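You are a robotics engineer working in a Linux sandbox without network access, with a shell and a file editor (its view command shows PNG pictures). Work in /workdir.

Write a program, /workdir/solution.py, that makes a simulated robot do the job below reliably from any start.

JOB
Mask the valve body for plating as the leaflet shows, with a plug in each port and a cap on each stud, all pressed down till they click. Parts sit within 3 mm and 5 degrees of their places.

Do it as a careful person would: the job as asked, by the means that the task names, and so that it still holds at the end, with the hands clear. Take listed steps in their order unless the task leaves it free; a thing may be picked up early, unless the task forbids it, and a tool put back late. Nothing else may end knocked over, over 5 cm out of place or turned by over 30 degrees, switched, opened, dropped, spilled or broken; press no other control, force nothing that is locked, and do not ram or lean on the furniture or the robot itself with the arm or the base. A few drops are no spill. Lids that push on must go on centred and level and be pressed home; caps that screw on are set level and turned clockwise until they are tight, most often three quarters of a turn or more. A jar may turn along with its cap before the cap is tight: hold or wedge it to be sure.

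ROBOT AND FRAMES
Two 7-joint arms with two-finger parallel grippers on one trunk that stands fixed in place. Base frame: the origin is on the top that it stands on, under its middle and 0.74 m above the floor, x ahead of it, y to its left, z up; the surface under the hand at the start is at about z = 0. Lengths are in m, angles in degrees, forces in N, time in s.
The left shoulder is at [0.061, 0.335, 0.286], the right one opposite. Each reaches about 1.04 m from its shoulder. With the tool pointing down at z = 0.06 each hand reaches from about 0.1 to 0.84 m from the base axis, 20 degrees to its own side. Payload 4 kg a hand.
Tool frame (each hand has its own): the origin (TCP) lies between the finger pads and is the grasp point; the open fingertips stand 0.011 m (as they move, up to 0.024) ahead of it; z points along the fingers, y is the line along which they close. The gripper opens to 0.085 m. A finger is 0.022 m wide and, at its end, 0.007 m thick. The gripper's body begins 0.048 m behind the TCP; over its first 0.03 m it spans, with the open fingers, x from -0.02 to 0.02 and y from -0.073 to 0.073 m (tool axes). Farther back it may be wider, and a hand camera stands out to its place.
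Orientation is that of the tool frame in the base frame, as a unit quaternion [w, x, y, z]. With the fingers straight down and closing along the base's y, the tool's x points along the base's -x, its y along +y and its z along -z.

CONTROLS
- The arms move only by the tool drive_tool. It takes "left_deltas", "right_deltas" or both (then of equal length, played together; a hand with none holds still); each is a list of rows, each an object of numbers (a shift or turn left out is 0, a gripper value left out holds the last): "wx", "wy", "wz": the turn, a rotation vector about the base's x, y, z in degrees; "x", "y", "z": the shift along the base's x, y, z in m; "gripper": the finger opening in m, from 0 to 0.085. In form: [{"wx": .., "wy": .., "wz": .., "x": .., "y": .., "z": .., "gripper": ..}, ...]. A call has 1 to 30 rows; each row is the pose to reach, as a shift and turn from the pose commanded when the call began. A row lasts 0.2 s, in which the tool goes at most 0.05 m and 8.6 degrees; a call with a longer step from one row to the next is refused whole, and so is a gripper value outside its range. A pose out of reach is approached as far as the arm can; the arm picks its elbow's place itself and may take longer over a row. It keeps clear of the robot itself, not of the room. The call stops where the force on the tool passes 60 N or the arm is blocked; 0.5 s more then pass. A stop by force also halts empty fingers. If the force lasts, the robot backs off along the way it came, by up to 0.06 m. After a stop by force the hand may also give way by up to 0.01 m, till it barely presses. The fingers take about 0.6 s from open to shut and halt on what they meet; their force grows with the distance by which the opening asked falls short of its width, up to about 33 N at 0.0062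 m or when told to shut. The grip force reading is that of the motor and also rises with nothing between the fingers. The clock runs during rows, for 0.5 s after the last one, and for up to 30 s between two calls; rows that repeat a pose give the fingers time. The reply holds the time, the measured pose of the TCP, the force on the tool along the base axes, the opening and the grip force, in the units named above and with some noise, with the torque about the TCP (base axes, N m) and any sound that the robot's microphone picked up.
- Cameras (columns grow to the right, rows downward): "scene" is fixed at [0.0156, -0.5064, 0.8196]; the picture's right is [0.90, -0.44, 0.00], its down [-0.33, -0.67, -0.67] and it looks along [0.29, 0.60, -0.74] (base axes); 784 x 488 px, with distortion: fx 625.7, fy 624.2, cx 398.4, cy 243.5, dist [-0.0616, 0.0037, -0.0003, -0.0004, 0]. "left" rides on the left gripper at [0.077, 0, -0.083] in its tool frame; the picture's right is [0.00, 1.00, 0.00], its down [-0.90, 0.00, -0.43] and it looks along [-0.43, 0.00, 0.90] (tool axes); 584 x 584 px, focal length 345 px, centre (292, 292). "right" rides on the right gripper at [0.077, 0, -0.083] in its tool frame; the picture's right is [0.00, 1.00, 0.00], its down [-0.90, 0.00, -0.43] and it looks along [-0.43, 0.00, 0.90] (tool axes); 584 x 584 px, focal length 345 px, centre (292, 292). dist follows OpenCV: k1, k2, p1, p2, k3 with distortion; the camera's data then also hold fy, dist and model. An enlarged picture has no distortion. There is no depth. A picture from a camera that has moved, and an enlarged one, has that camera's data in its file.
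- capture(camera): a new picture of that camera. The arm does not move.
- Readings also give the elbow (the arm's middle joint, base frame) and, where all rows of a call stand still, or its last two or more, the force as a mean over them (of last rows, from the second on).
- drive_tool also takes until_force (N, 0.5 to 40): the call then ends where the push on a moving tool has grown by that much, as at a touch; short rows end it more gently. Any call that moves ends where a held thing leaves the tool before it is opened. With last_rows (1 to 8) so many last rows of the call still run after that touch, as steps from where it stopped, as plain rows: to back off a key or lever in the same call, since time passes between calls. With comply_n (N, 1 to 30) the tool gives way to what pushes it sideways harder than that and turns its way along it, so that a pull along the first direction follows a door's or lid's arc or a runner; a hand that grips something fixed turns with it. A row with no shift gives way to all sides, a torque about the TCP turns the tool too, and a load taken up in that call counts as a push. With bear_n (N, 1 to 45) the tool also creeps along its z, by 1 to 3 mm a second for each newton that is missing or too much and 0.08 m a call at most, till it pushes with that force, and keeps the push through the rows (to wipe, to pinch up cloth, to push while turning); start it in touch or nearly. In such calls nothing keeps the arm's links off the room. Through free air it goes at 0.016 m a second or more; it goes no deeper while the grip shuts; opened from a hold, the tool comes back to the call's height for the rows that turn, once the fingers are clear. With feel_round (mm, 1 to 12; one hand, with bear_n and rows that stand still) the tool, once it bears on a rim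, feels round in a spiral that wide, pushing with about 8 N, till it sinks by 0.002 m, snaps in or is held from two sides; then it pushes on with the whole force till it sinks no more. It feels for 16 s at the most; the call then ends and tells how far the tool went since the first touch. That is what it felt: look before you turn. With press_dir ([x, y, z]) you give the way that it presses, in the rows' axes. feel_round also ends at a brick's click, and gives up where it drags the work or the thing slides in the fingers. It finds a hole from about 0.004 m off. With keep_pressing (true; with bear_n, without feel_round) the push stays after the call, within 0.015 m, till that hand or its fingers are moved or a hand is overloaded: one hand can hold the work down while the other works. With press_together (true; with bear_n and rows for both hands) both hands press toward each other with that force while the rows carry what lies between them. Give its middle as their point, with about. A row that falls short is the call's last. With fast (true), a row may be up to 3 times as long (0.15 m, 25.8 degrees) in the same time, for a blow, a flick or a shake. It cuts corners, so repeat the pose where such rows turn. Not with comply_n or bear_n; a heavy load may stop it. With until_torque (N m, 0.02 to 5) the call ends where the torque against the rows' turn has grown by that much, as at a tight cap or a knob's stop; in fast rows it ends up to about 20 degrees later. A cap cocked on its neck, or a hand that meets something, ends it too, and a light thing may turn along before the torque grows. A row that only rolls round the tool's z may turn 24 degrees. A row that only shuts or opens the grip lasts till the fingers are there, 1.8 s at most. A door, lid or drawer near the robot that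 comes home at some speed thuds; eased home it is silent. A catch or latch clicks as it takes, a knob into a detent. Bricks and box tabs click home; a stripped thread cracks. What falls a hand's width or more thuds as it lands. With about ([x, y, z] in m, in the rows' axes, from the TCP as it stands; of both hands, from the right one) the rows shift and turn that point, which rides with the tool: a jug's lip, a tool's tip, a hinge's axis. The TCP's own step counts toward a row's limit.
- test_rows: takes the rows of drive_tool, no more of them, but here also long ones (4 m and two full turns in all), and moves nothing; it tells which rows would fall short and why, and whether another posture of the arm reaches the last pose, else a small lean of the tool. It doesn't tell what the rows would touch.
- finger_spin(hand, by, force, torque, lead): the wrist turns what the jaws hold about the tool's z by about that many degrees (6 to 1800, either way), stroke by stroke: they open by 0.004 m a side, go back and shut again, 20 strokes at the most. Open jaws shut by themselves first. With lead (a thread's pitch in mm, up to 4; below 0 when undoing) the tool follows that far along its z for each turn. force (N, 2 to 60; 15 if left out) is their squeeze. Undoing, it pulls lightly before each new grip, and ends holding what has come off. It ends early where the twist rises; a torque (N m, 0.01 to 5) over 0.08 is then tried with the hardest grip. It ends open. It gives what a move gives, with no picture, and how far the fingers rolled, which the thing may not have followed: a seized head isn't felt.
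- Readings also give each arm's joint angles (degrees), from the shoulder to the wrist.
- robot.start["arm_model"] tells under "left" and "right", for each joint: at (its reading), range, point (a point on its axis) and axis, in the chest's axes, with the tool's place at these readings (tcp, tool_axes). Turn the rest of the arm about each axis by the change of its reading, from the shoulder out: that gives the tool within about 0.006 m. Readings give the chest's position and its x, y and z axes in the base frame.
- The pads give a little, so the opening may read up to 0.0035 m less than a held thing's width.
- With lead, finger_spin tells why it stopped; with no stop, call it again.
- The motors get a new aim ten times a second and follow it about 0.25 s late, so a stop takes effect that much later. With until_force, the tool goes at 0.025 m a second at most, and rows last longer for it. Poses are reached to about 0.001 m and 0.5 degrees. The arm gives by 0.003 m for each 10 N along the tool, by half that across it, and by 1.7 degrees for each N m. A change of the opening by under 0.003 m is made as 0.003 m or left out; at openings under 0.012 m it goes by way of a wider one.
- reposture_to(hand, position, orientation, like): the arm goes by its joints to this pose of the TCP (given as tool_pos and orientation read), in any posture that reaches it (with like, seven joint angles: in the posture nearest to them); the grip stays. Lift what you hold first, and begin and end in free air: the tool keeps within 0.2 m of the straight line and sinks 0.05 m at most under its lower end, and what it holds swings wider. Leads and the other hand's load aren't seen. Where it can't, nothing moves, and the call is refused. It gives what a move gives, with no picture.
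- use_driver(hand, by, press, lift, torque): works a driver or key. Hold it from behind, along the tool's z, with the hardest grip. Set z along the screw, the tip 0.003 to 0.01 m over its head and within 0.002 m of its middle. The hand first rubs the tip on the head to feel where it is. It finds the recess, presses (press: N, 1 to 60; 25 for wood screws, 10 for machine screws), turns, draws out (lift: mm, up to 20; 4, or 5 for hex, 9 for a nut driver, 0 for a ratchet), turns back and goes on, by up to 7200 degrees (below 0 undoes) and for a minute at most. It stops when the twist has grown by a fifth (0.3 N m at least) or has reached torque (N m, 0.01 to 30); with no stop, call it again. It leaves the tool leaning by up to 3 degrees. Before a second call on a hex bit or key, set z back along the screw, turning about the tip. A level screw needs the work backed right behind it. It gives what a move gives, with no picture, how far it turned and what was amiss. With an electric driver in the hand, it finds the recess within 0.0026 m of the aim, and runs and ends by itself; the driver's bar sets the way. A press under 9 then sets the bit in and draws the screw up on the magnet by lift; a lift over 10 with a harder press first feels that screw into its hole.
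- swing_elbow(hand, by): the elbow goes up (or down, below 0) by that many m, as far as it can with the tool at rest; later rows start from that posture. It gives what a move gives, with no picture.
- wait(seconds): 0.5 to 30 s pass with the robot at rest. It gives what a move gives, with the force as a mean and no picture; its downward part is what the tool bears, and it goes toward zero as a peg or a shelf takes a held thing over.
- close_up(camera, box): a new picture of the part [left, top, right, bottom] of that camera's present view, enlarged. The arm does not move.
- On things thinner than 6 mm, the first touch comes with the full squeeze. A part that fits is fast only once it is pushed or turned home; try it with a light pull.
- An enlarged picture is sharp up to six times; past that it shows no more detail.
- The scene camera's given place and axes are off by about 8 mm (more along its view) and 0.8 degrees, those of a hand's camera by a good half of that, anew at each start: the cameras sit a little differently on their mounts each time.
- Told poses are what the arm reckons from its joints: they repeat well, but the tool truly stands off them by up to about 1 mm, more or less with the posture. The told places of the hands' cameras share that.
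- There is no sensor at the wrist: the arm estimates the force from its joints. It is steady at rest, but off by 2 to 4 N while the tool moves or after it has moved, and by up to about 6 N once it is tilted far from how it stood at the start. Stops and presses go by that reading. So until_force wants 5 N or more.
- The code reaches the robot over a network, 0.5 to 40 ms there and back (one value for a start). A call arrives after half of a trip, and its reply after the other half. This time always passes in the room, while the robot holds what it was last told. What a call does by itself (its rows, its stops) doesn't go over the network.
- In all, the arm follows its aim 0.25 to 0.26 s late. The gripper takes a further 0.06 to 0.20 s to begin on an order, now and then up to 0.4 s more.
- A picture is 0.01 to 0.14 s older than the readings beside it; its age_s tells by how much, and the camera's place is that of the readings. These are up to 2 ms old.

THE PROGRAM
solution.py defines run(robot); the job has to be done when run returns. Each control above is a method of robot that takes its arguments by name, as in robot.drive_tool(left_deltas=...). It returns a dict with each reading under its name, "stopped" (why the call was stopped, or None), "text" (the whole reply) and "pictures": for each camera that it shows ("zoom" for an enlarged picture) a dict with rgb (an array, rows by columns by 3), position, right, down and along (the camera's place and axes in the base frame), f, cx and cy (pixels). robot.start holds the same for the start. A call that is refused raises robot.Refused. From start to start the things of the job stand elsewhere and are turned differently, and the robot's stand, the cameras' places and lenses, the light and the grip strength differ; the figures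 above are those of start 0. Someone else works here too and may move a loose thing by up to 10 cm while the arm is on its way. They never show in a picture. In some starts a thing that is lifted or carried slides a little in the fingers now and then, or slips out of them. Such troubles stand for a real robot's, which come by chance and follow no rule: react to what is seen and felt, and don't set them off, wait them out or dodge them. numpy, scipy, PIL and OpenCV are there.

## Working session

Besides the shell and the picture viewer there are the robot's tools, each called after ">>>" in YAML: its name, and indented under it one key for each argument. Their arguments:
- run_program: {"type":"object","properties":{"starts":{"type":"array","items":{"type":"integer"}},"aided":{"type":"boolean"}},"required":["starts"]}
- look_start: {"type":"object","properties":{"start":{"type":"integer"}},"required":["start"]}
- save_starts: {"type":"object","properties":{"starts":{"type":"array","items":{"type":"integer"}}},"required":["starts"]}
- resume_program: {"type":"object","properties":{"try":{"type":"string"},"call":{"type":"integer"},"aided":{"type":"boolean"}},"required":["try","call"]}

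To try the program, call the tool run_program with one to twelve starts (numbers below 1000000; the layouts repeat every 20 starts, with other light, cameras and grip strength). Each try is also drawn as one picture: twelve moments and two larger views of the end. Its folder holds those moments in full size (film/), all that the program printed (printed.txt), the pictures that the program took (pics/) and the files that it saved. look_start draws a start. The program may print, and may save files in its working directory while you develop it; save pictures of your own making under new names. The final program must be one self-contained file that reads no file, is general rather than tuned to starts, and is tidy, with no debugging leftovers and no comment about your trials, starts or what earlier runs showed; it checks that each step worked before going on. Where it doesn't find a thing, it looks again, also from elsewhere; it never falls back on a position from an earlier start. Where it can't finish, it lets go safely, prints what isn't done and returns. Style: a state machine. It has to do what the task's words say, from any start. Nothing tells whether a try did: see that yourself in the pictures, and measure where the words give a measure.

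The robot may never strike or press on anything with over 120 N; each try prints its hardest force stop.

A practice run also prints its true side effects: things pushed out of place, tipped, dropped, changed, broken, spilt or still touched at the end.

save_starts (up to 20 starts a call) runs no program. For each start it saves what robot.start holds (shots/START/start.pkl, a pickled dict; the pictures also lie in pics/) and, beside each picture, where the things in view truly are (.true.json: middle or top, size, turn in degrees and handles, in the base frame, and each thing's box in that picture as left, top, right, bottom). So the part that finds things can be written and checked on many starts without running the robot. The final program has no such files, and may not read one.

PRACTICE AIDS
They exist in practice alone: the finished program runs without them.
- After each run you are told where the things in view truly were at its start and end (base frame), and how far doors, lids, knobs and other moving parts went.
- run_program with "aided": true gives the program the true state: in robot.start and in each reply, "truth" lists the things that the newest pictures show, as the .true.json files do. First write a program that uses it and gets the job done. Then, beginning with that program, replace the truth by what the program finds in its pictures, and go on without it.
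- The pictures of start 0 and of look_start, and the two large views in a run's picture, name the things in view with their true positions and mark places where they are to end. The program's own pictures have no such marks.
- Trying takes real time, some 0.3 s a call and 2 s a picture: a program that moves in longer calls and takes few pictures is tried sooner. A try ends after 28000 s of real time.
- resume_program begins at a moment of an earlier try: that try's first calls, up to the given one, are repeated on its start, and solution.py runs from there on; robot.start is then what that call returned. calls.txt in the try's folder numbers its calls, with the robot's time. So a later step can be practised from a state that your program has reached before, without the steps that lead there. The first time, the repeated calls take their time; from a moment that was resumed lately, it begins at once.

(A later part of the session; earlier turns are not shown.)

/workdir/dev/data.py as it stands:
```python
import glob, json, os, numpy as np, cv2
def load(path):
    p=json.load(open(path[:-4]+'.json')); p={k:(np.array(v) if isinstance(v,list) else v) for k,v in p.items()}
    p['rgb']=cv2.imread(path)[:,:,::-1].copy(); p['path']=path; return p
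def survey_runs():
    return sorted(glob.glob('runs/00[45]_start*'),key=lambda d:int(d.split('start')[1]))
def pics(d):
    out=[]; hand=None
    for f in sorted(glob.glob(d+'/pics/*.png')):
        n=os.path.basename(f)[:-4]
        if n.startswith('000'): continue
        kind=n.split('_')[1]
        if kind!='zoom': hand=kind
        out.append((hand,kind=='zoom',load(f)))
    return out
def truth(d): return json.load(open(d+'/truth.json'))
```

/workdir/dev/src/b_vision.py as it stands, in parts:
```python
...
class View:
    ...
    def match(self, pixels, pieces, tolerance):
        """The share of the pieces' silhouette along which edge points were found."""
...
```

```bash
cd /workdir && cat dev/src/f_job.py
```

```text
# ---------------------------------------------------------------- the job

TRAVEL_HEIGHT, OVERHEAD, SAFE_TIP_HEIGHT = 0.21, 0.4, 78 * MM
# The left camera's places and tilts for a survey; the last ones serve when something is still missing.
SURVEY_EYES = [((0.36, 0.15, 0.45), 20), ((0.13, 0.19, 0.42), 25), ((0.36, 0.4, 0.45), 12), ((0.03, 0.11, 0.45), 25)]
# Swing from the easy yaw, tilt of the fingers, slant of the line of sight, and distance.
CALIBRATION_EYES = [(-90, 25, 0, 0.2), (-90, 0, 17, 0.2), (0, 0, 17, 0.25), (90, 0, 17, 0.2)]
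MOST_SETBACKS, MOST_SURVEYS, MOST_PRESSES, MOST_VISITS = 10, 4, 3, 2


class State(Enum):
    START = auto()
    SURVEY = auto()
    CALIBRATE = auto()
    CHOOSE = auto()
    INSPECT = auto()
    PLAN = auto()
    PICK = auto()
    HAND_OVER = auto()
    PUT_DOWN = auto()
    ALIGN = auto()
    PRESS = auto()
    CHECK = auto()
    TAMP = auto()
    RECOVER = auto()
    FINISH = auto()
    END = auto()


@dataclass(eq=False)
class Spot:
    """Where a loose part was seen, and how often a hand has gone there for it."""
    kind: Kind
    place: np.ndarray
    visits: int = 0


@dataclass
class Effort:
    """What the present site has taken so far."""
    setbacks: int = 0
    surveys: int = 0
    put_downs: int = 0
    presses: int = 0
    pressed_home: bool = False


class Job:
    """The state machine. Each state is the method of that name, and returns the next state."""

    def __init__(self, robot):
        readings = dict(robot.start)
        self.hands = left, right = [Hand(robot, name, readings) for name in SIDES]
        left.other, right.other = right, left
        self.room, self.effort, self.spots, self.uncalibrated = Room(), Effort(), [], list(self.hands)
        self.hand = left                                # the hand at work
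        self.spot = self.part = self.grasp = None       # the part to be picked
        self.boards, self.other_parts = [], []          # what lies round it
        self.held = self.held_width = None              # the part in the hand's frame, and its width there
        self.seat = None                                # the tool pose that seats it

    @property
    def site(self):
        return min(set(range(len(SITES))) - self.room.filled)

    @property
    def kind(self):
        return SITES[self.site][0]

    def run(self):
        state = State.START
        while state is not State.END:
            try:
                state = getattr(self, state.name.lower())()
            except Setback as setback:
                print(f"{state.name}: {setback}")
                self.effort.setbacks += 1
                state = State.RECOVER if self.effort.setbacks < MOST_SETBACKS else State.FINISH

    # ------------------------------------------------------------ getting about

    def is_free(self, hand, pose):
        return hand.can_reach(pose) and clearance(pose, hand.width, self.room.solids()) > 15 * MM

    def bring(self, hand, goal):
        """Takes a hand to a pose in free air, by way of the table's middle if the line isn't free."""
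        if not all(self.is_free(hand, pose) for pose in hand.path([goal], 0.06, 40)[:-1]):
            hub = Pose(np.array([0.32, 0.16 * hand.side, 0.31]), DOWN)
            hand.travel(Pose(hub.at, oriented(hand.easy_yaw(hub))))
        hand.travel(goal)

    def withdraw(self, hand):
        """Draws a hand back along its fingers, and up to where it may travel."""
        if hand.pose.at[2] < TRAVEL_HEIGHT + 0.05:
            back = hand.pose.backed(0.07)
            hand.go(back, back.raised(max(0, TRAVEL_HEIGHT - back.at[2])))

    def park(self, hand):
        place = Pose(np.array([0.18, 0.63 * hand.side, 0.34]), DOWN)
        if apart(hand.pose.at, place.at) > 0.02:
            self.bring(hand, Pose(place.at, oriented(hand.easy_yaw(place))))

    def send(self, hand, goal):
        """Makes this the hand at work, with the other one out of its way."""
        self.park(hand.other)
        self.hand = hand
        self.bring(hand, goal)

    def hands_for(self, place):
        """Both hands, first the one on the place's side or, near the middle, the one at work."""
        return sorted(self.hands, key=lambda hand: -hand.side * place[1] - 0.15 * (hand is self.hand))

    # ------------------------------------------------------------ looking

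    def look_down_on(self, place, hands):
        """A wide view from above a place; the valve body is followed in it."""
        for pull, hand, swing in product((0, 0.04, 0.08), hands, (0, 60, -60)):
            eye = np.r_[place[:2], OVERHEAD] + pull * heading(bearing(TABLE_MIDDLE - place))
            pose = looking_from(eye, hand.easy_yaw(Pose(eye, DOWN)) + swing, 12)
            if self.is_free(hand, pose):
                self.send(hand, pose)
                view = hand.look()
                self.room.hide_backdrop(view)
                return view, self.room.spot_valve(view)
        raise Setback("no hand can look down on the place")

    def look_aslant(self, place):
        """An enlarged view of a place from a step aside, where least stands in the line of sight."""
        hand, solids = self.hand, self.room.solids()

        def merit(pose):
            sight = np.linspace(place, pose.outward(CAMERA_MOUNT.at), 40)[3:]
            return min(0.02, *(solid.distance(sight).min() for solid in solids)) - 0.02 * apart(pose.at, TABLE_MIDDLE)

        poses = [pose for pose in map(hand.pose.shifted, 0.1 * circle(8)) if self.is_free(hand, pose)]
        if not poses:
            raise Setback("there is no room for a second look")
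        hand.travel(max(poses, key=merit))
        return hand.look(place, 0.05)

    def measure_held(self, *lookers):
        """Finds how the part now sits in the fingers."""
        hand = self.hand
        if not hand.holds:
            raise Setback(f"the {self.kind.name} has slipped out")
        expected = self.held.moved(hand.pose).squashed(hand.pose.axes[:, 1], hand.width / self.held_width)
        seen = fit_part(expected, [looker.look(expected.middle, 0.04) for looker in lookers], gripped_like(expected))
        if seen.match < 0.4:
            raise Setback(f"the {self.kind.name} can't be made out in the fingers")
        self.held = seen.moved(hand.pose.inverse())

    def take_hold(self, hand, part, width):
        """Shuts the fingers on a part and checks that it is between them."""
        hand.grip(0)
        if not (hand.holds and 0.55 * width < hand.width < width + 4 * MM):
            hand.barred.append(hand.pose)
            raise Setback(f"the {hand.name} hand didn't get hold of the {part.kind.name}")
        held = part.moved(hand.pose.inverse())
        self.hand, self.held, self.held_width = hand, held.shifted(held.middle * [0, -1, 0]), width

    # ------------------------------------------------------------ states

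    def start(self):
        for hand in sorted(self.hands, key=lambda each: -each.side * each.pose.at[1]):
            x, y, _ = hand.pose.at
            hand.go(Pose(np.array([min(x, 0.42), y, 0.36]), hand.pose.axes))
            self.park(hand)
        return State.SURVEY

    def survey(self):
        """Looks over the table with both hands for the leaflet, the valve body and the loose parts."""
        room, views = self.room, []
        self.effort.surveys += 1
        if self.effort.surveys > MOST_SURVEYS:
            return State.FINISH
        for hand in (self.hand, self.hand.other):
            for eye, tilt in SURVEY_EYES[:2 if self.effort.surveys == 1 else None]:
                pose = looking_from(np.array(eye) * [1, hand.side, 1], 0, tilt)
                if self.is_free(hand, pose):
                    self.send(hand, pose)
                    views.append(hand.look())
        room.leaflet = find_leaflet(views) or room.leaflet
        for view in views:
            room.hide_backdrop(view)
        if room.leaflet is None or not (any(room.spot_valve(view) for view in views) or room.valve):
            return State.SURVEY
        self.spots = []
        for view, kind in product(views, KINDS):
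            for place in room.spots(view, kind):
                if all(spot.kind is not kind or apart(spot.place, place) > 0.022 for spot in self.spots):
                    self.spots.append(Spot(kind, place))
        return State.CHOOSE

    def calibrate(self):
        """Calibrates a hand's camera from several views of the open ports."""
        hand, sightings = self.hand if self.hand in self.uncalibrated else self.hand.other, []
        hand.camera.offset = Camera().offset
        for swing, tilt, slant, distance in CALIBRATION_EYES:
            target = self.room.valve.at
            yaw = hand.easy_yaw(Pose(target, DOWN)) + hand.side * swing
            sight = turn(yaw * UP) @ turn([0, -slant, 0]) @ UP
            poses = (looking_from(target + sight * (distance + more), yaw, tilt) for more in (0, 0.04, 0.08, 0.12))
            pose = next((pose for pose in poses if self.is_free(hand, pose)), None)
            if pose is not None:
                self.send(hand, pose)
                view = hand.look(target, 0.087)
                if not self.room.spot_valve(view):
                    self.look_down_on(target, [hand])
                    raise Setback("the valve body isn't where it was")
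                sightings.append((view, fit_valve(view, self.room.valve, set())[0]))
        if len(sightings) < 2:
            raise Setback(f"the {hand.name} hand can't look at the valve body from near by")
        valve, error = calibrate(hand.camera, sightings)
        if error > 0.4 * MM:
            raise Setback("the views of the valve body don't agree")
        self.room.valve = valve
        self.uncalibrated.remove(hand)
        return State.CHOOSE

    def choose(self):
        """Chooses a part for the next site; those near the valve body go first, to make room."""
        if self.room.valve is None or self.room.leaflet is None:
            return State.SURVEY
        if self.uncalibrated:
            return State.CALIBRATE
        if len(self.room.filled) == len(SITES):
            return State.FINISH
        spots = [spot for spot in self.spots if spot.kind is self.kind and spot.visits < MOST_VISITS]
        if not spots:
            return State.SURVEY
        self.spot = min(spots, key=lambda spot: (spot.visits, apart(spot.place, self.room.valve.at)))
        self.spot.visits += 1
        return State.INSPECT

    def inspect(self):
        """Finds the chosen part's exact pose, and what lies round it."""
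        spot = self.spot
        for _ in range(3):
            wide, _ = self.look_down_on(spot.place, self.hands_for(spot.place))
            places = [place for place in self.room.spots(wide, spot.kind) if apart(place, spot.place) < 0.14]
            if not places:
                self.spots.remove(spot)
                return State.CHOOSE
            before, spot.place = spot.place, min(places, key=lambda place: apart(place, spot.place))
            if apart(before, spot.place) < 0.03:
                break
        views = [self.hand.look(spot.place, 0.05), self.look_aslant(spot.place)]
        self.part = find_part(spot.kind, views, spot.place)
        if self.part.match < 0.6:
            return State.CHOOSE
        self.boards, self.other_parts = self.room.boards(wide, self.part), self.room.other_parts(wide, self.part)
        return State.PLAN

    def plan(self):
        """Plans the grasp; where nothing else will do, the fingers may nudge other loose parts."""
        hands = self.hands_for(self.part.middle)
        self.grasp = best_grasp(self.part, hands, self.room, self.site, self.boards + self.other_parts)
        if self.grasp is None and self.spot.visits > 1:
            self.grasp = best_grasp(self.part, hands, self.room, self.site, self.boards)
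        return State.CHOOSE if self.grasp is None else State.PICK

    def pick(self):
        """Takes the part, after a last look from just above it."""
        hand, tool, part = self.grasp.hand, self.grasp.tool, self.part
        self.send(hand, tool.backed(APPROACH))
        if not hand.way_is_open(tool):
            hand.barred.append(tool)
            return State.PLAN
        hand.go(tool.backed(max(0.04, SAFE_TIP_HEIGHT - part.lowest)), width=self.grasp.opening)
        view = hand.look(part.middle, 0.04)
        seen = fit_part(part, [view], as_high_as(part))
        if seen.match < 0.4 or apart(seen.middle, part.middle) > 4 * MM or angle_between(seen.axis, part.axis) > 8:
            raise Setback(f"the {part.kind.name} isn't where it was")
        if part.kind is CAP and shows_closed_end(view, seen):
            hand.go(tool.backed(APPROACH))
            self.part = part.turned_round()
            return State.PLAN
        tool = tool.shifted(seen.middle - part.middle)
        hand.close_in(tool)
        self.take_hold(hand, seen, self.grasp.width)
        self.spots.remove(self.spot)
        hand.feel_toward(tool.backed(0.03), force=15)
        hand.go(tool.backed(APPROACH))
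        if seat_pose(hand, self.room, self.site, self.held) is not None:
            return State.ALIGN
        if (take_pose(hand, self.held, hand.width) is not None
                and seat_pose(hand.other, self.room, self.site, grip_from_behind(part.kind)) is not None):
            return State.HAND_OVER
        return State.PUT_DOWN

    def hand_over(self):
        """The other hand takes the part from behind, with both cameras on it."""
        giver, taker, kind = self.hand, self.hand.other, self.kind

        def taking():
            pose = take_pose(giver, self.held, giver.width)
            if pose is None:
                raise Setback(f"the {kind.name} sits too badly in the fingers to be handed over")
            return giver.pose @ pose

        self.bring(giver, offer_pose(giver.side).backed(0.06))
        giver.go(offer_pose(giver.side))
        self.bring(taker, taking().backed(0.14))
        taker.go(taking().backed(0.045), width=kind.back_width + 2 * TAKE_GAP)
        self.measure_held(giver, taker)
        taker.close_in(taking())
        opening = self.held_width + 2 * TAKE_GAP
        self.take_hold(taker, self.held.moved(giver.pose), kind.back_width)
        giver.grip(opening)
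        giver.go(giver.pose.backed(0.04))
        self.measure_held(giver, taker)
        self.withdraw(giver)
        self.park(giver)
        self.effort.presses = 0
        return State.ALIGN

    def put_down(self):
        """Lays the part on a free piece of table, from where it can be taken the right way."""
        hand = self.hand
        self.effort.put_downs += 1
        view, _ = self.look_down_on(TABLE_MIDDLE, [hand])
        part = self.held.moved(hand.pose)
        pose = resting_pose(hand, self.held, view,
                            self.room.solids() + self.room.boards(view, part) + self.room.other_parts(view, part))
        if pose is None:
            raise Setback("there is no room to put the part down")
        self.bring(hand, pose.raised(APPROACH))
        hand.go(pose.raised(SAFE_TIP_HEIGHT))
        hand.feel_toward(pose, force=8)
        hand.grip(self.held_width + 2 * TAKE_GAP)
        self.spots.append(Spot(self.held.kind, hand.pose.outward(self.held.middle)))
        self.held = None
        self.withdraw(hand)
        return State.CHOOSE if self.effort.put_downs < MOST_SETBACKS else State.FINISH

    def align(self):
        """Hovers over the site, and measures the valve body and the part from there."""
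        hand, room = self.hand, self.room
        hover = SAFE_TIP_HEIGHT - VALVE_TOP + self.kind.sunk

        def seating():
            pose = seat_pose(hand, room, self.site, self.held)
            if pose is None:
                raise Setback(f"the {hand.name} hand can't set the {self.kind.name} in")
            return pose

        for _ in range(3):
            seat = seating()
            self.bring(hand, seat.raised(0.14))
            hand.go(seat.raised(hover))
            found = room.measure_valve(hand.look(room.valve.at, 0.075), room.filled)
            if found:
                self.measure_held(hand)
                self.seat = seating()
                if self.seat.is_near(seat, 12 * MM, 12):
                    return State.PRESS
            self.withdraw(hand)
            if not found and not any(self.look_down_on(place, [hand])[1] for place in (room.valve.at, TABLE_MIDDLE)):
                break
        raise Setback("the valve body can't be made out")

    def press(self):
        """Sets the part in, feeling for the way if it meets a rim, and presses till it clicks."""
        hand, kind, seat = self.hand, self.kind, self.seat

        def on_rim():
            return hand.pose.at[2] - seat.at[2] > 0.6 * kind.stroke

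        self.effort.presses += 1
        hand.heard_click = False
        if not hand.feel_toward(seat.raised(kind.stroke + 4 * MM)):
            hand.settle(seat.raised(kind.stroke + 4 * MM))
        touched = hand.feel_toward(seat.raised(-6 * MM), step=1.5 * MM, force=8)
        if touched and on_rim():
            hand.bear(kind.force, feel_round=4)
        if not touched or on_rim():
            if self.effort.presses >= MOST_PRESSES:
                raise Setback(f"the {kind.name} doesn't go in")
            self.withdraw(hand)
            return State.ALIGN
        hand.bear(kind.force)
        self.effort.pressed_home = hand.heard_click
        hand.grip(kind.back_width + 2 * RELEASE_GAP)
        self.held = None
        self.withdraw(hand)
        return State.CHECK

    def check(self):
        """Looks whether the part is in its site, and whether the earlier ones still are."""
        room, site = self.room, self.site
        view = self.hand.look(room.valve.at, 0.09)
        if not room.measure_valve(view, room.filled | {site}):
            self.look_down_on(room.valve.at, self.hands_for(room.valve.at))
            view = self.hand.look(room.valve.at, 0.09)
            room.measure_valve(view, room.filled | {site})
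        shares = {each: covered(view, room.valve, each) for each in room.filled | {site}}
        missing = {each for each, share in shares.items() if share is not None and share < (0.75 if each == site else 0.3)}
        if site not in missing and not self.effort.pressed_home:
            return State.TAMP
        room.filled = set(shares) - missing
        if missing:
            self.spots = []
            raise Setback("a part isn't in its site")
        self.effort = Effort()
        for hand in self.hands:
            hand.barred.clear()
        return State.CHOOSE

    def tamp(self):
        """Presses a part that stands in its site, but hasn't clicked, with the shut fingertips."""
        on_top = Part(self.kind, Pose((tip_ahead(0) + self.kind.length) * UP, DOWN))
        for hand in (self.hand, self.hand.other):
            pose = seat_pose(hand, self.room, self.site, on_top)
            if pose is not None:
                self.send(hand, pose.raised(0.12))
                hand.heard_click = False
                hand.go(pose.raised(0.03), width=0)
                hand.feel_toward(pose.raised(-4 * MM), step=2 * MM, force=8)
                hand.bear(40)
                self.effort.pressed_home = hand.heard_click or abs(hand.pose.at[2] - pose.at[2]) < 2.5 * MM
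                self.withdraw(hand)
                if self.effort.pressed_home:
                    return State.CHECK
        raise Setback(f"the {self.kind.name} doesn't click")

    def recover(self):
        """Gets both hands into free air, and goes on from what is then in them."""
        hand, lost = self.hand, self.held is not None and not self.hand.holds
        if lost:
            self.held, self.spots, self.effort.pressed_home = None, [], False
        over_site = lost and apart(hand.pose.at, seated_part(self.room.valve, self.site).middle) < 0.03
        for each in (hand.other, hand):
            if each.holds and (each is not hand or self.held is None):
                each.grip(min(each.width + 2 * TAKE_GAP, FULL_OPENING))
            self.withdraw(each)
        if self.held is not None:
            return State.PUT_DOWN
        return State.CHECK if over_site else State.CHOOSE

    def finish(self):
        """Sets down what is still held, takes both hands clear and tells what isn't done."""
        for hand in (self.hand.other, self.hand):
            try:
                if hand.holds:
                    hand.feel_toward(hand.pose.raised(-hand.pose.at[2]), force=8)
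                    hand.grip(min(hand.width + 2 * TAKE_GAP, FULL_OPENING))
                self.withdraw(hand)
                self.park(hand)
            except Setback as setback:
                print(f"FINISH: {setback}")
        undone = [kind.name for site, (kind, _) in enumerate(SITES) if site not in self.room.filled]
        print(f"Not done: {', '.join(undone)}." if undone else "The valve body is masked.")
        return State.END


def run(robot):
    Job(robot).run()
```

```bash
cd /workdir && ls runs/010_start1 runs/010_start0 && ls runs/010_start1/pics | wc -l && grep -n "shows_closed_end" runs/010_start0/log.txt runs/010_start1/log.txt | head -20; head -30 runs/010_start0/calls.txt; cat dev/common.py; cat dev/mont.py
```

```text
runs/010_start0:
calls.pkl
calls.txt
film
film.png
log.txt
pics
printed.txt
solution.py

runs/010_start1:
calls.txt
film
film.png
log.txt
pics
printed.txt
solution.py
192
runs/010_start0/log.txt:440:   shows_closed_end True (0.0s)
runs/010_start0/log.txt:450:   shows_closed_end True (0.0s)
runs/010_start0/log.txt:460:   shows_closed_end False (0.0s)
runs/010_start0/log.txt:501:   shows_closed_end False (0.0s)
runs/010_start0/log.txt:598:   shows_closed_end False (0.0s)
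runs/010_start0/log.txt:686:   shows_closed_end False (0.0s)
runs/010_start0/log.txt:747:   shows_closed_end False (0.0s)
runs/010_start0/log.txt:808:   shows_closed_end False (0.0s)
runs/010_start1/log.txt:426:   shows_closed_end False (0.0s)
runs/010_start1/log.txt:464:   shows_closed_end True (0.0s)
runs/010_start1/log.txt:474:   shows_closed_end True (0.0s)
runs/010_start1/log.txt:484:   shows_closed_end False (0.0s)
runs/010_start1/log.txt:575:   shows_closed_end False (0.0s)
runs/010_start1/log.txt:617:   shows_closed_end False (0.0s)
runs/010_start1/log.txt:716:   shows_closed_end True (0.0s)
runs/010_start1/log.txt:728:   shows_closed_end True (0.0s)
runs/010_start1/log.txt:740:   shows_closed_end True (0.0s)
runs/010_start1/log.txt:752:   shows_closed_end True (0.0s)
runs/010_start1/log.txt:762:   shows_closed_end True (0.0s)
runs/010_start1/log.txt:774:   shows_closed_end True (0.0s)
1 1.4 s drive_tool
2 6.3 s reposture_to
3 9.7 s reposture_to
4 13.3 s reposture_to
5 14.4 s drive_tool
6 17.8 s reposture_to
7 20.6 s reposture_to
8 23.7 s reposture_to
9 26.7 s reposture_to
10 29.8 s reposture_to
11 33.7 s reposture_to
12 33.7 s capture
13 36.3 s reposture_to
14 36.4 s capture
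15 40.9 s reposture_to
16 45.5 s reposture_to
17 48.1 s reposture_to
18 50.9 s reposture_to
19 53.9 s reposture_to
20 57.1 s reposture_to
21 61.0 s reposture_to
22 61.0 s capture
23 63.6 s reposture_to
24 63.6 s capture
25 67.7 s reposture_to
26 67.7 s close_up
27 71.4 s reposture_to
28 71.4 s close_up
29 77.5 s reposture_to
30 77.5 s close_up
import sys,time,pickle,os; sys.path.insert(0,'dev')
from data import *
exec(''.join(open(f).read() for f in sorted(glob.glob('dev/src/*.py'))))
np.set_printoptions(precision=2,suppress=True,linewidth=190)
_cals=pickle.load(open('dev/cals.pkl','rb'))
def old_view(d,h,p,width=0.085):
    cam=Camera(); cam.white,a,b=_cals[d,h]; cam.offset=Pose(a,b)
    tool=Pose(p['position'],frame(p['along'],p['right']))@CAMERA_MOUNT.inverse()
    v=View(p,cam,tool.at); v.hide_fingers(tool,width); v.raw=p['rgb']; return v
import sys,cv2,numpy as np
out,cols,size=sys.argv[1],int(sys.argv[2]),int(sys.argv[3]); ims=[]
for f in sys.argv[4:]:
    im=cv2.imread(f); s=size/max(im.shape[:2]); im=cv2.resize(im,None,fx=s,fy=s,interpolation=cv2.INTER_AREA)
    c=np.zeros((size,size,3),np.uint8); c[:im.shape[0],:im.shape[1]]=im[:size,:size]
    cv2.putText(c,f.split('/')[-1][:-4],(4,14),0,0.5,(0,255,0),1); ims.append(c)
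while len(ims)%cols: ims.append(ims[0]*0)
cv2.imwrite(out,np.vstack([np.hstack(ims[i:i+cols]) for i in range(0,len(ims),cols)]))
```

```bash
cd /workdir && grep -v "^   #" runs/010_start0/log.txt | cut -c1-170 | sed -n 150,330p
```

```text
   shows_closed_end True (0.0s)
== PLAN site 4 right call 296 real 672
   best_grasp right cost 3.7 w17 open21 lean 12 mid [-8.99  0.08 21.58] axis [-1.    0.01  0.04] (4.6s)
== PICK site 4 right call 296 real 677
   fit_part cap m0.88 mid [216.22  39.81   8.98] axis [ 0.45  0.89 -0.04] low -0.0 d [ 0.26  1.2  -0.08] (0.0s)
   shows_closed_end True (0.0s)
== PLAN site 4 right call 302 real 689
   best_grasp right cost 0.0 w17 open29 lean 0 mid [-8.99  0.   17.87] axis [-1.    0.   -0.04] (0.3s)
== PICK site 4 right call 302 real 689
   fit_part cap m0.98 mid [216.21  39.29   8.89] axis [-0.44 -0.9   0.04] low -0.2 d [ 0.25  0.68 -0.17] (0.0s)
   shows_closed_end False (0.0s)
== PUT_DOWN site 4 right call 318 real 715
   search_valve None (0.5s)
== CHOOSE site 4 right call 325 real 736
== INSPECT site 4 right call 325 real 736
   search_valve None (0.5s)
   fit_part cap m0.98 mid [269.76  32.44   7.06] axis [-0.6   0.8   0.01] low -1.6 d [ 0.18  0.04 -1.44] (0.0s)
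   fit_part cap m1.00 mid [269.78  32.4    7.03] axis [ 0.6  -0.8  -0.01] low -1.6 d [ 0.2   0.   -1.47] (0.0s)
   fit_part cap m1.00 mid [269.78  32.42   7.01] axis [ 0.6  -0.8  -0.01] low -1.6 d [ 0.2   0.02 -6.99] (0.1s)
   fit_part cap m0.96 mid [269.92  32.26   7.1 ] axis [-0.61  0.79 -0.03] low -1.8 d [ 0.34 -0.13 -6.9 ] (0.0s)
   find_part cap m1.00 mid [269.78  32.4    8.61] axis [ 0.6  -0.8  -0.01] low 0.0 (0.4s)
== PLAN site 4 right call 330 real 744
   best_grasp right cost 0.0 w17 open29 lean 0 mid [-9.    0.   18.32] axis [-1.    0.    0.01] (0.3s)
== PICK site 4 right call 330 real 744
   fit_part cap m1.00 mid [270.32  32.78   8.47] axis [ 0.6  -0.8  -0.01] low -0.2 d [ 0.53  0.38 -0.14] (0.0s)
   shows_closed_end False (0.0s)
== HAND_OVER site 4 right call 342 real 768
   fit_part cap m0.97 mid [300.57 -40.85 180.11] axis [0.24 0.43 0.87] low 164.0 d [ 0.08 -1.2  -0.08] (0.0s)
   measure_held HELD front [ 5.75 -0.09 17.2 ] axis [-1.   -0.    0.01] m0.97 (0.1s)
   fit_part cap m0.97 mid [300.12 -41.57 180.86] axis [0.25 0.42 0.87] low 165.1 d [-0.1  -0.12  0.44] (0.0s)
   measure_held HELD front [-1.06  0.26 43.33] axis [ 0.01  0.   -1.  ] m0.97 (0.1s)
== ALIGN site 4 left call 365 real 825
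   fit_valve [173.04 -79.14  41.17] yaw 45.2 [1.   1.   0.77 1.  ] (0.1s)
   fit_part cap m0.92 mid [ 149.75 -131.6    90.23] axis [0.01 0.   1.  ] low 76.1 d [ 0.02 -0.39 -0.34] (0.0s)
   measure_held HELD front [-1.55  0.26 43.66] axis [ 0.02  0.01 -1.  ] m0.92 (0.0s)
   seat [ 149.41 -131.18   84.84] yaw 70.2
== PRESS site 4 left call 369 real 844
== CHECK site 4 left call 376 real 887
   fit_valve [172.87 -78.75  41.17] yaw 45.2 [1. 1. 1. 1.] (0.1s)
   covered (0, 0.99) (0.0s)
   covered (1, 0.98) (0.0s)
   covered (2, 0.97) (0.0s)
   covered (3, 0.98) (0.0s)
   covered (4, 0.92) (0.0s)
== TAMP site 4 left call 377 real 888
== CHECK site 4 left call 382 real 903
   fit_valve [172.8  -78.68  41.17] yaw 45.2 [1. 1. 1. 1.] (0.1s)
   covered (0, 0.99) (0.0s)
   covered (1, 0.98) (0.0s)
   covered (2, 0.97) (0.0s)
   covered (3, 0.98) (0.0s)
   covered (4, 0.92) (0.0s)
== CHOOSE site 5 left call 383 real 904
== INSPECT site 5 left call 383 real 904
   search_valve [172. -79.  42.] yaw 46.0 (0.5s)
   fit_part cap m1.00 mid [342.51 -66.2    8.85] axis [ 0.59  0.81 -0.01] low 0.2 d [-0.19  0.29  0.35] (0.0s)
   fit_part cap m0.97 mid [342.48 -66.23   8.92] axis [-0.59 -0.81  0.01] low 0.3 d [-0.22  0.25  0.42] (0.0s)
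   fit_part cap m0.97 mid [342.39 -66.35   8.88] axis [-0.59 -0.8   0.03] low -0.1 d [-0.31  0.14 -5.12] (0.1s)
   fit_part cap m1.00 mid [342.41 -66.32   8.85] axis [ 0.59  0.8  -0.04] low -0.1 d [-0.29  0.17 -5.15] (0.1s)
   find_part cap m1.00 mid [342.41 -66.32   8.95] axis [ 0.59  0.8  -0.04] low 0.0 (0.5s)
== PLAN site 5 left call 389 real 920
   best_grasp left cost 0.0 w17 open29 lean 0 mid [-8.99  0.   17.98] axis [-1.    0.    0.04] (0.3s)
== PICK site 5 left call 389 real 920
   fit_part cap m0.98 mid [341.63 -66.23   8.78] axis [ 0.59  0.81 -0.04] low -0.2 d [-0.78  0.09 -0.17] (0.0s)
   shows_closed_end False (0.0s)
== HAND_OVER site 5 left call 403 real 947
   fit_part cap m0.99 mid [300.6   40.28 181.47] axis [ 0.23 -0.43  0.87] low 165.3 d [ 0.66 -0.33  0.14] (0.0s)
   measure_held HELD front [ 4.51  0.59 17.68] axis [-1.    0.    0.01] m0.99 (0.1s)
   fit_part cap m1.00 mid [300.56  40.22 181.54] axis [ 0.24 -0.42  0.87] low 165.8 d [-0.02 -0.11  0.24] (0.0s)
   measure_held HELD front [-0.3   0.01 42.03] axis [ 0.01 -0.   -1.  ] m1.00 (0.1s)
== ALIGN site 5 right call 427 real 1014
   fit_valve [172.91 -78.73  41.17] yaw 45.0 [1.   0.95 0.74 1.  ] (0.1s)
   fit_part cap m1.00 mid [195.45 -25.66  91.02] axis [-0.   -0.01  1.  ] low 76.9 d [ 0.17  0.08 -0.15] (0.0s)
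   measure_held HELD front [-0.64 -0.03 42.18] axis [ 0.02 -0.   -1.  ] m1.00 (0.0s)
   seat [196.17 -25.48  83.35] yaw -131.5
== PRESS site 5 right call 432 real 1033
== CHECK site 5 right call 439 real 1056
   fit_valve [172.39 -78.62  41.17] yaw 45.1 [1.   1.   0.83 1.  ] (0.1s)
   covered (0, 0.98) (0.0s)
   covered (1, 0.99) (0.0s)
   covered (2, 0.96) (0.0s)
   covered (3, 0.97) (0.0s)
   covered (4, 0.94) (0.0s)
   covered (5, 0.92) (0.0s)
== CHOOSE site 6 right call 440 real 1057
== INSPECT site 6 right call 440 real 1057
   search_valve None (0.6s)
   fit_part cap m0.96 mid [354.99   4.88   9.53] axis [0.65 0.76 0.  ] low 1.0 d [0.31 0.38 1.03] (0.0s)
   fit_part cap m1.00 mid [355.     4.89   9.51] axis [-0.65 -0.76 -0.01] low 0.9 d [0.32 0.38 1.01] (0.0s)
   fit_part cap m1.00 mid [354.99   4.89   9.43] axis [-0.65 -0.76 -0.01] low 0.8 d [ 0.32  0.38 -4.57] (0.1s)
   fit_part cap m0.97 mid [355.02   4.92   9.43] axis [0.65 0.76 0.01] low 0.8 d [ 0.34  0.41 -4.57] (0.1s)
   find_part cap m1.00 mid [355.     4.89   8.66] axis [-0.65 -0.76 -0.01] low 0.0 (0.5s)
== PLAN site 6 right call 446 real 1071
   best_grasp right cost 0.0 w17 open29 lean 0 mid [-9.   -0.   18.28] axis [-1.   -0.    0.01] (0.3s)
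== PICK site 6 right call 446 real 1072
   fit_part cap m1.00 mid [355.04   5.34   8.52] axis [-0.65 -0.76 -0.01] low -0.1 d [ 0.04  0.46 -0.13] (0.0s)
   shows_closed_end False (0.0s)
== HAND_OVER site 6 right call 461 real 1090
   fit_part cap m0.97 mid [300.05 -42.17 177.99] axis [0.23 0.44 0.87] low 161.8 d [-0.13 -2.82 -1.5 ] (0.0s)
   measure_held HELD front [ 7.53 -0.31 16.25] axis [-1.    0.    0.02] m0.97 (0.1s)
!! SETBACK hand_over the cap sits too badly in the fingers to be handed over
== RECOVER site 6 right call 470 real 1111
== PUT_DOWN site 6 right call 472 real 1116
   search_valve None (0.6s)
== CHOOSE site 6 right call 483 real 1149
== INSPECT site 6 right call 483 real 1149
   search_valve None (0.6s)
   fit_part cap m0.95 mid [279.39   9.13   5.67] axis [ 0.55  0.84 -0.01] low -3.0 d [-0.38  0.24 -2.83] (0.0s)
   fit_part cap m0.97 mid [279.29   8.97   5.91] axis [-0.55 -0.84  0.03] low -3.1 d [-0.47  0.08 -2.59] (0.0s)
   fit_part cap m0.81 mid [279.28   8.87   6.97] axis [-0.49 -0.77  0.4 ] low -6.4 d [-0.49 -0.02 -7.03] (0.1s)
   fit_part cap m0.77 mid [279.5    9.15   7.69] axis [ 0.49  0.78 -0.4 ] low -5.3 d [-0.27  0.26 -6.31] (0.1s)
   find_part cap m0.97 mid [279.29   8.97   8.97] axis [-0.55 -0.84  0.03] low 0.0 (0.5s)
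== PLAN site 6 right call 488 real 1156
   best_grasp right cost 0.0 w17 open29 lean 0 mid [-8.99 -0.   17.96] axis [-1.   -0.   -0.03] (0.3s)
== PICK site 6 right call 488 real 1156
   fit_part cap m1.00 mid [279.76  10.19   8.82] axis [-0.54 -0.84  0.03] low -0.2 d [ 0.46  1.22 -0.16] (0.0s)
   shows_closed_end False (0.0s)
== HAND_OVER site 6 right call 503 real 1178
   fit_part cap m0.96 mid [300.07 -43.82 180.17] axis [0.22 0.45 0.87] low 164.0 d [ 0.11 -3.19 -0.6 ] (0.0s)
   measure_held HELD front [ 6.56 -0.32 14.93] axis [-1.    0.01  0.02] m0.96 (0.1s)
!! SETBACK hand_over the cap sits too badly in the fingers to be handed over
== RECOVER site 6 right call 512 real 1199
== PUT_DOWN site 6 right call 514 real 1203
   search_valve None (0.5s)
== CHOOSE site 6 right call 525 real 1233
== INSPECT site 6 right call 525 real 1233
   search_valve None (0.5s)
   fit_part cap m0.93 mid [280.34   9.7    6.83] axis [ 0.54  0.84 -0.01] low -1.8 d [-0.22  0.28 -1.67] (0.0s)
   fit_part cap m0.95 mid [280.31   9.61   7.27] axis [-0.54 -0.84  0.01] low -1.4 d [-0.26  0.2  -1.23] (0.0s)
   fit_part cap m0.83 mid [280.36   9.6    8.91] axis [-0.29 -0.51  0.81] low -7.4 d [-0.2   0.19 -5.09] (0.0s)
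   fit_part cap m0.80 mid [280.66  10.17   7.54] axis [ 0.31  0.55 -0.78] low -8.1 d [ 0.09  0.75 -6.46] (0.0s)
   find_part cap m0.95 mid [280.31   9.61   8.65] axis [-0.54 -0.84  0.01] low 0.0 (0.4s)
== PLAN site 6 right call 530 real 1240
   best_grasp right cost 0.0 w17 open29 lean 0 mid [-9.    0.   18.28] axis [-1.    0.   -0.01] (0.3s)
== PICK site 6 right call 530 real 1240
   fit_part cap m0.97 mid [280.44  10.25   8.51] axis [-0.54 -0.84  0.01] low -0.1 d [ 0.12  0.63 -0.14] (0.0s)
   shows_closed_end False (0.0s)
== HAND_OVER site 6 right call 544 real 1255
   fit_part cap m0.95 mid [300.21 -42.42 181.17] axis [0.23 0.44 0.87] low 165.0 d [ 0.08 -1.63 -0.2 ] (0.0s)
   measure_held HELD front [ 5.   -0.15 16.13] axis [-1.    0.    0.02] m0.95 (0.1s)
   fit_part cap m0.96 mid [300.32 -42.6  181.34] axis [0.25 0.44 0.87] low 165.6 d [ 0.17 -0.24  0.21] (0.0s)
   measure_held HELD front [ 0.03  0.28 43.38] axis [ 0.01  0.   -1.  ] m0.96 (0.1s)
== ALIGN site 6 left call 569 real 1300
   fit_valve [173.14 -78.7   41.17] yaw 45.2 [1.   1.   0.62 1.  ] (0.1s)
   fit_part cap m1.00 mid [225.06 -54.77  90.83] axis [-0.01  0.    1.  ] low 76.8 d [ 0.01  0.03 -0.1 ] (0.0s)
   measure_held HELD front [-0.08  0.29 43.48] axis [ 0.01  0.   -1.  ] m1.00 (0.0s)
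   seat [226.78 -55.33  84.64] yaw -153.2
== PRESS site 6 left call 574 real 1314
== CHECK site 6 left call 582 real 1332
   fit_valve [172.9  -78.87  41.17] yaw 45.2 [1. 1. 1. 1.] (0.1s)
   covered (0, 0.98) (0.0s)
   covered (1, 0.99) (0.0s)
   covered (2, 0.97) (0.0s)
   covered (3, 0.98) (0.0s)
   covered (4, 0.93) (0.0s)
   covered (5, 0.92) (0.0s)
   covered (6, 0.91) (0.0s)
== CHOOSE site 7 left call 583 real 1333
== FINISH site 7 left call 583 real 1333
real 1342 cpu 38
```

```bash
cd /workdir && cat > dev/pics.py <<'E'
"""map harness call number -> picture file"""
import re,glob,sys
def picmap(run):
    ns=[int(m.group(1)) for m in (re.match(r'   #(\d+) (capture|close_up) ',l) for l in open(run+'/log.txt')) if m]
    fs=sorted(glob.glob(run+'/pics/*.png'),key=lambda f:int(f.split('/')[-1].split('_')[0]))
    fs=[f for f in fs if not f.split('/')[-1].startswith('000_')]
    return dict(zip(ns,fs))
if __name__=='__main__':
    m=picmap(sys.argv[1]); print(' '.join(m[int(a)] for a in sys.argv[2:]))
E
ls runs/010_start0/pics | head -20; ls runs/010_start0/pics/*.png | wc -l; grep -c -E "capture|close_up" runs/010_start0/log.txt; for s in 0 1; do grep -B3 shows_closed runs/010_start$s/log.txt | grep close_up | head -9| awk '{print $1}' | tr -d '#' | tr '\n' ' '; echo; done; sed -n 380,440p runs/010_start0/calls.txt | tr '\n' ';'
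```

```text
000_left.json
000_left.png
000_right.json
000_right.png
000_scene.json
000_scene.png
017_left.json
017_left.png
019_left.json
019_left.png
031_right.json
031_right.png
033_right.json
033_right.png
036_zoom.json
036_zoom.png
038_zoom.json
038_zoom.png
041_zoom.json
041_zoom.png
114
111
295 301 307 334 393 450 492 534 
281 305 311 317 378 403 471 479 487 
380 684.4 s drive_tool;381 686.5 s drive_tool;382 688.0 s drive_tool;383 688.1 s close_up;384 692.5 s reposture_to;385 697.1 s reposture_to;386 697.1 s capture;387 697.7 s close_up;388 699.1 s reposture_to;389 699.1 s close_up;390 704.5 s reposture_to;391 704.5 s test_rows;392 705.8 s drive_tool;393 705.9 s close_up;394 708.6 s drive_tool;395 709.7 s drive_tool;396 710.6 s drive_tool;397 712.7 s drive_tool;398 713.6 s drive_tool;399 714.6 s drive_tool;400 715.5 s drive_tool;401 716.8 s drive_tool;402 719.0 s drive_tool;403 720.6 s drive_tool;404 724.7 s reposture_to;405 729.3 s reposture_to;406 730.4 s drive_tool;407 732.1 s reposture_to;408 734.5 s reposture_to;409 736.4 s reposture_to;410 737.7 s drive_tool;411 737.8 s close_up;412 737.8 s close_up;413 739.2 s drive_tool;414 740.1 s drive_tool;415 741.0 s drive_tool;416 742.0 s drive_tool;417 744.1 s drive_tool;418 745.0 s drive_tool;419 746.0 s drive_tool;420 747.3 s drive_tool;421 748.6 s drive_tool;422 749.5 s drive_tool;423 749.6 s close_up;424 749.6 s close_up;425 751.0 s drive_tool;426 753.7 s reposture_to;427 755.9 s reposture_to;428 761.3 s reposture_to;429 766.4 s reposture_to;430 767.8 s drive_tool;431 767.8 s close_up;432 767.9 s close_up;433 769.1 s drive_tool;434 770.0 s drive_tool;435 771.8 s drive_tool;436 776.6 s drive_tool;437 778.8 s drive_tool;438 780.5 s drive_tool;439 782.0 s drive_tool;440 782.1 s close_up;
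```

```bash
cd /workdir && python3 dev/mont.py dev/a.png 4 400 $(python3 dev/pics.py runs/010_start0 295 301 307 334 393 450 492 534) $(python3 dev/pics.py runs/010_start1 281 305 311 317 378 403) && echo ok
```

```text
ok
```

View /workdir/dev/a.png

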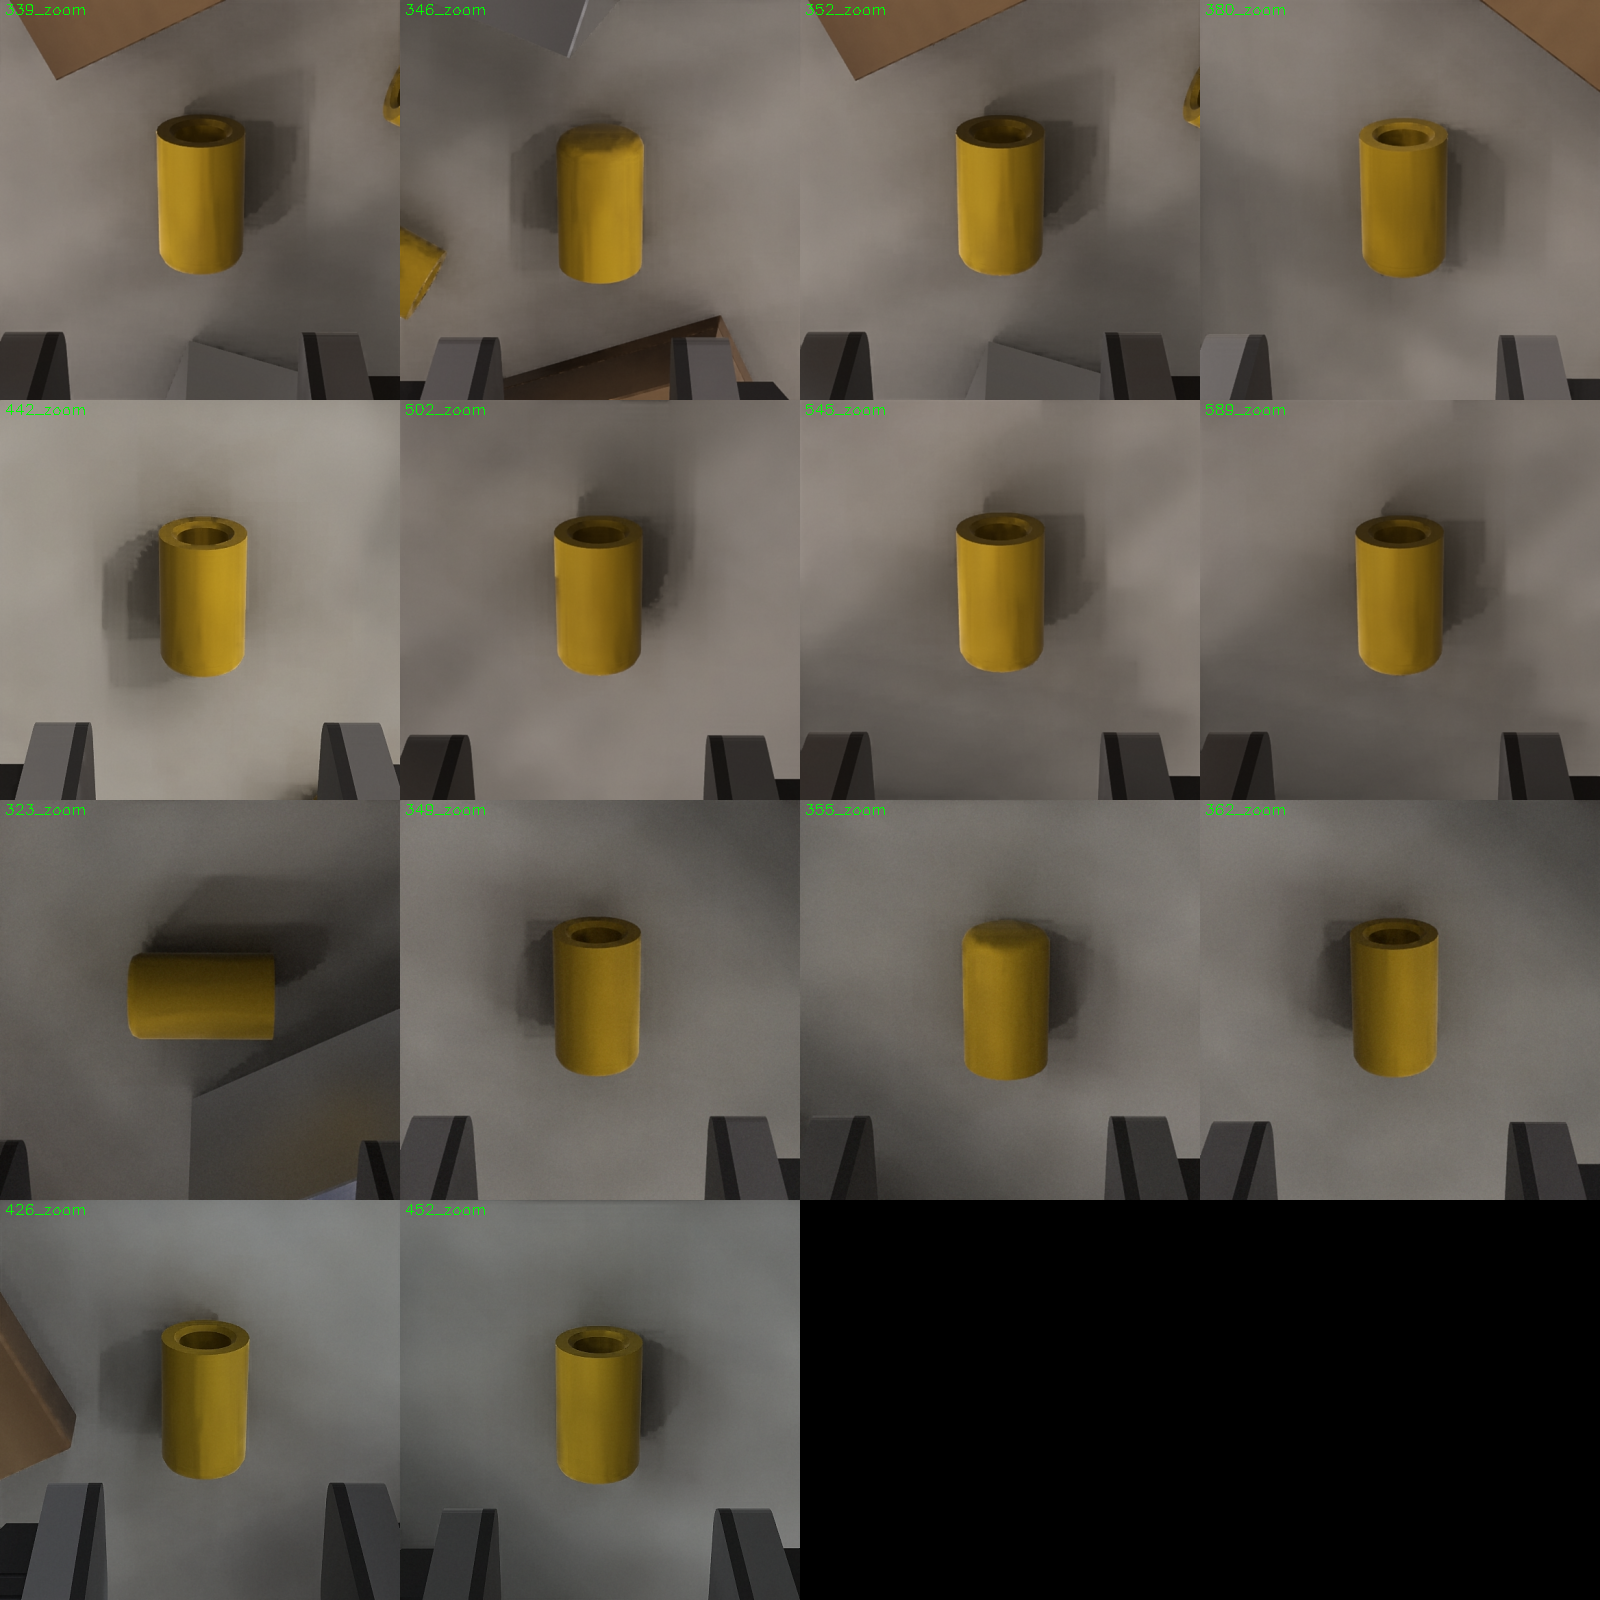

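```bash
cd /workdir && cat dev/data.py | head -40; cat runs/010_start0/pics/339_zoom.json; grep calibrate runs/010_start*/log.txt; grep -B12 "find_part cap" runs/010_start0/log.txt | grep close_up | awk '{print $1}' | tr -d '#' | tr '\n' ' '; echo;  grep -B12 "find_part cap" runs/010_start1/log.txt | grep close_up | awk '{print $1}' | tr -d '#' | tr '\n' ' '; grep "find_part cap" runs/010_start*/log.txt
```

```text
import glob, json, os, numpy as np, cv2
def load(path):
    p=json.load(open(path[:-4]+'.json')); p={k:(np.array(v) if isinstance(v,list) else v) for k,v in p.items()}
    p['rgb']=cv2.imread(path)[:,:,::-1].copy(); p['path']=path; return p
def survey_runs():
    return sorted(glob.glob('runs/00[45]_start*'),key=lambda d:int(d.split('start')[1]))
def pics(d):
    out=[]; hand=None
    for f in sorted(glob.glob(d+'/pics/*.png')):
        n=os.path.basename(f)[:-4]
        if n.startswith('000'): continue
        kind=n.split('_')[1]
        if kind!='zoom': hand=kind
        out.append((hand,kind=='zoom',load(f)))
    return out
def truth(d): return json.load(open(d+'/truth.json'))
{"position": [0.2522, 0.1166, 0.1869], "right": [0.9003, -0.4353, -0.0013], "down": [-0.3924, -0.813, 0.4301], "along": [-0.1882, -0.3867, -0.9028], "f": 1400.1, "cx": 324.4, "cy": 267.7, "age_s": 0.034}runs/010_start0/log.txt:   calibrate [172.7  -78.36  41.59] yaw 45.2 err 0.26 off [ 4.21 -2.48  7.73] (0.1s)
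runs/010_start0/log.txt:   calibrate [172.81 -78.75  41.17] yaw 45.3 err 0.12 off [-1.57 -0.61 -2.01] (0.1s)
runs/010_start1/log.txt:   calibrate [260.45  -9.83  41.61] yaw -89.3 err 0.19 off [-3.38  2.16 -9.16] (0.2s)
runs/010_start1/log.txt:   calibrate [259.57  -9.72  41.82] yaw -89.9 err 0.19 off [2.55 1.7  2.62] (0.1s)
289 291 328 330 387 389 444 446 486 488 528 530 
275 277 299 301 371 373 397 399 460 462 runs/010_start0/log.txt:   find_part cap m0.95 mid [215.96  38.61   9.06] axis [-0.43 -0.9   0.04] low 0.0 (0.5s)
runs/010_start0/log.txt:   find_part cap m1.00 mid [269.78  32.4    8.61] axis [ 0.6  -0.8  -0.01] low 0.0 (0.4s)
runs/010_start0/log.txt:   find_part cap m1.00 mid [342.41 -66.32   8.95] axis [ 0.59  0.8  -0.04] low 0.0 (0.5s)
runs/010_start0/log.txt:   find_part cap m1.00 mid [355.     4.89   8.66] axis [-0.65 -0.76 -0.01] low 0.0 (0.5s)
runs/010_start0/log.txt:   find_part cap m0.97 mid [279.29   8.97   8.97] axis [-0.55 -0.84  0.03] low 0.0 (0.5s)
runs/010_start0/log.txt:   find_part cap m0.95 mid [280.31   9.61   8.65] axis [-0.54 -0.84  0.01] low 0.0 (0.4s)
runs/010_start1/log.txt:   find_part cap m0.94 mid [329.48  45.95   9.2 ] axis [0.5  0.86 0.05] low 0.0 (0.4s)
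runs/010_start1/log.txt:   find_part cap m1.00 mid [369.56  -0.25   9.14] axis [0.72 0.69 0.05] low 0.0 (0.5s)
runs/010_start1/log.txt:   find_part cap m0.86 mid [ 279.02 -158.49    8.57] axis [ 0.45  0.89 -0.01] low 0.0 (0.4s)
runs/010_start1/log.txt:   find_part cap m0.81 mid [373.34   3.19   8.51] axis [-0.69 -0.73 -0.  ] low 0.0 (0.4s)
runs/010_start1/log.txt:   find_part cap m0.81 mid [ 183.11 -202.26    9.65] axis [ 0.7  -0.71  0.08] low 0.0 (0.5s)
```

```bash
cd /workdir && python3 dev/mont.py dev/a.png 6 300 $(python3 dev/pics.py runs/010_start0 289 291 328 330 387 389 444 446 486 488 528 530) $(python3 dev/pics.py runs/010_start1 275 277 299 301 371 373 397 399 460 462) && echo ok
```

```text
ok
```

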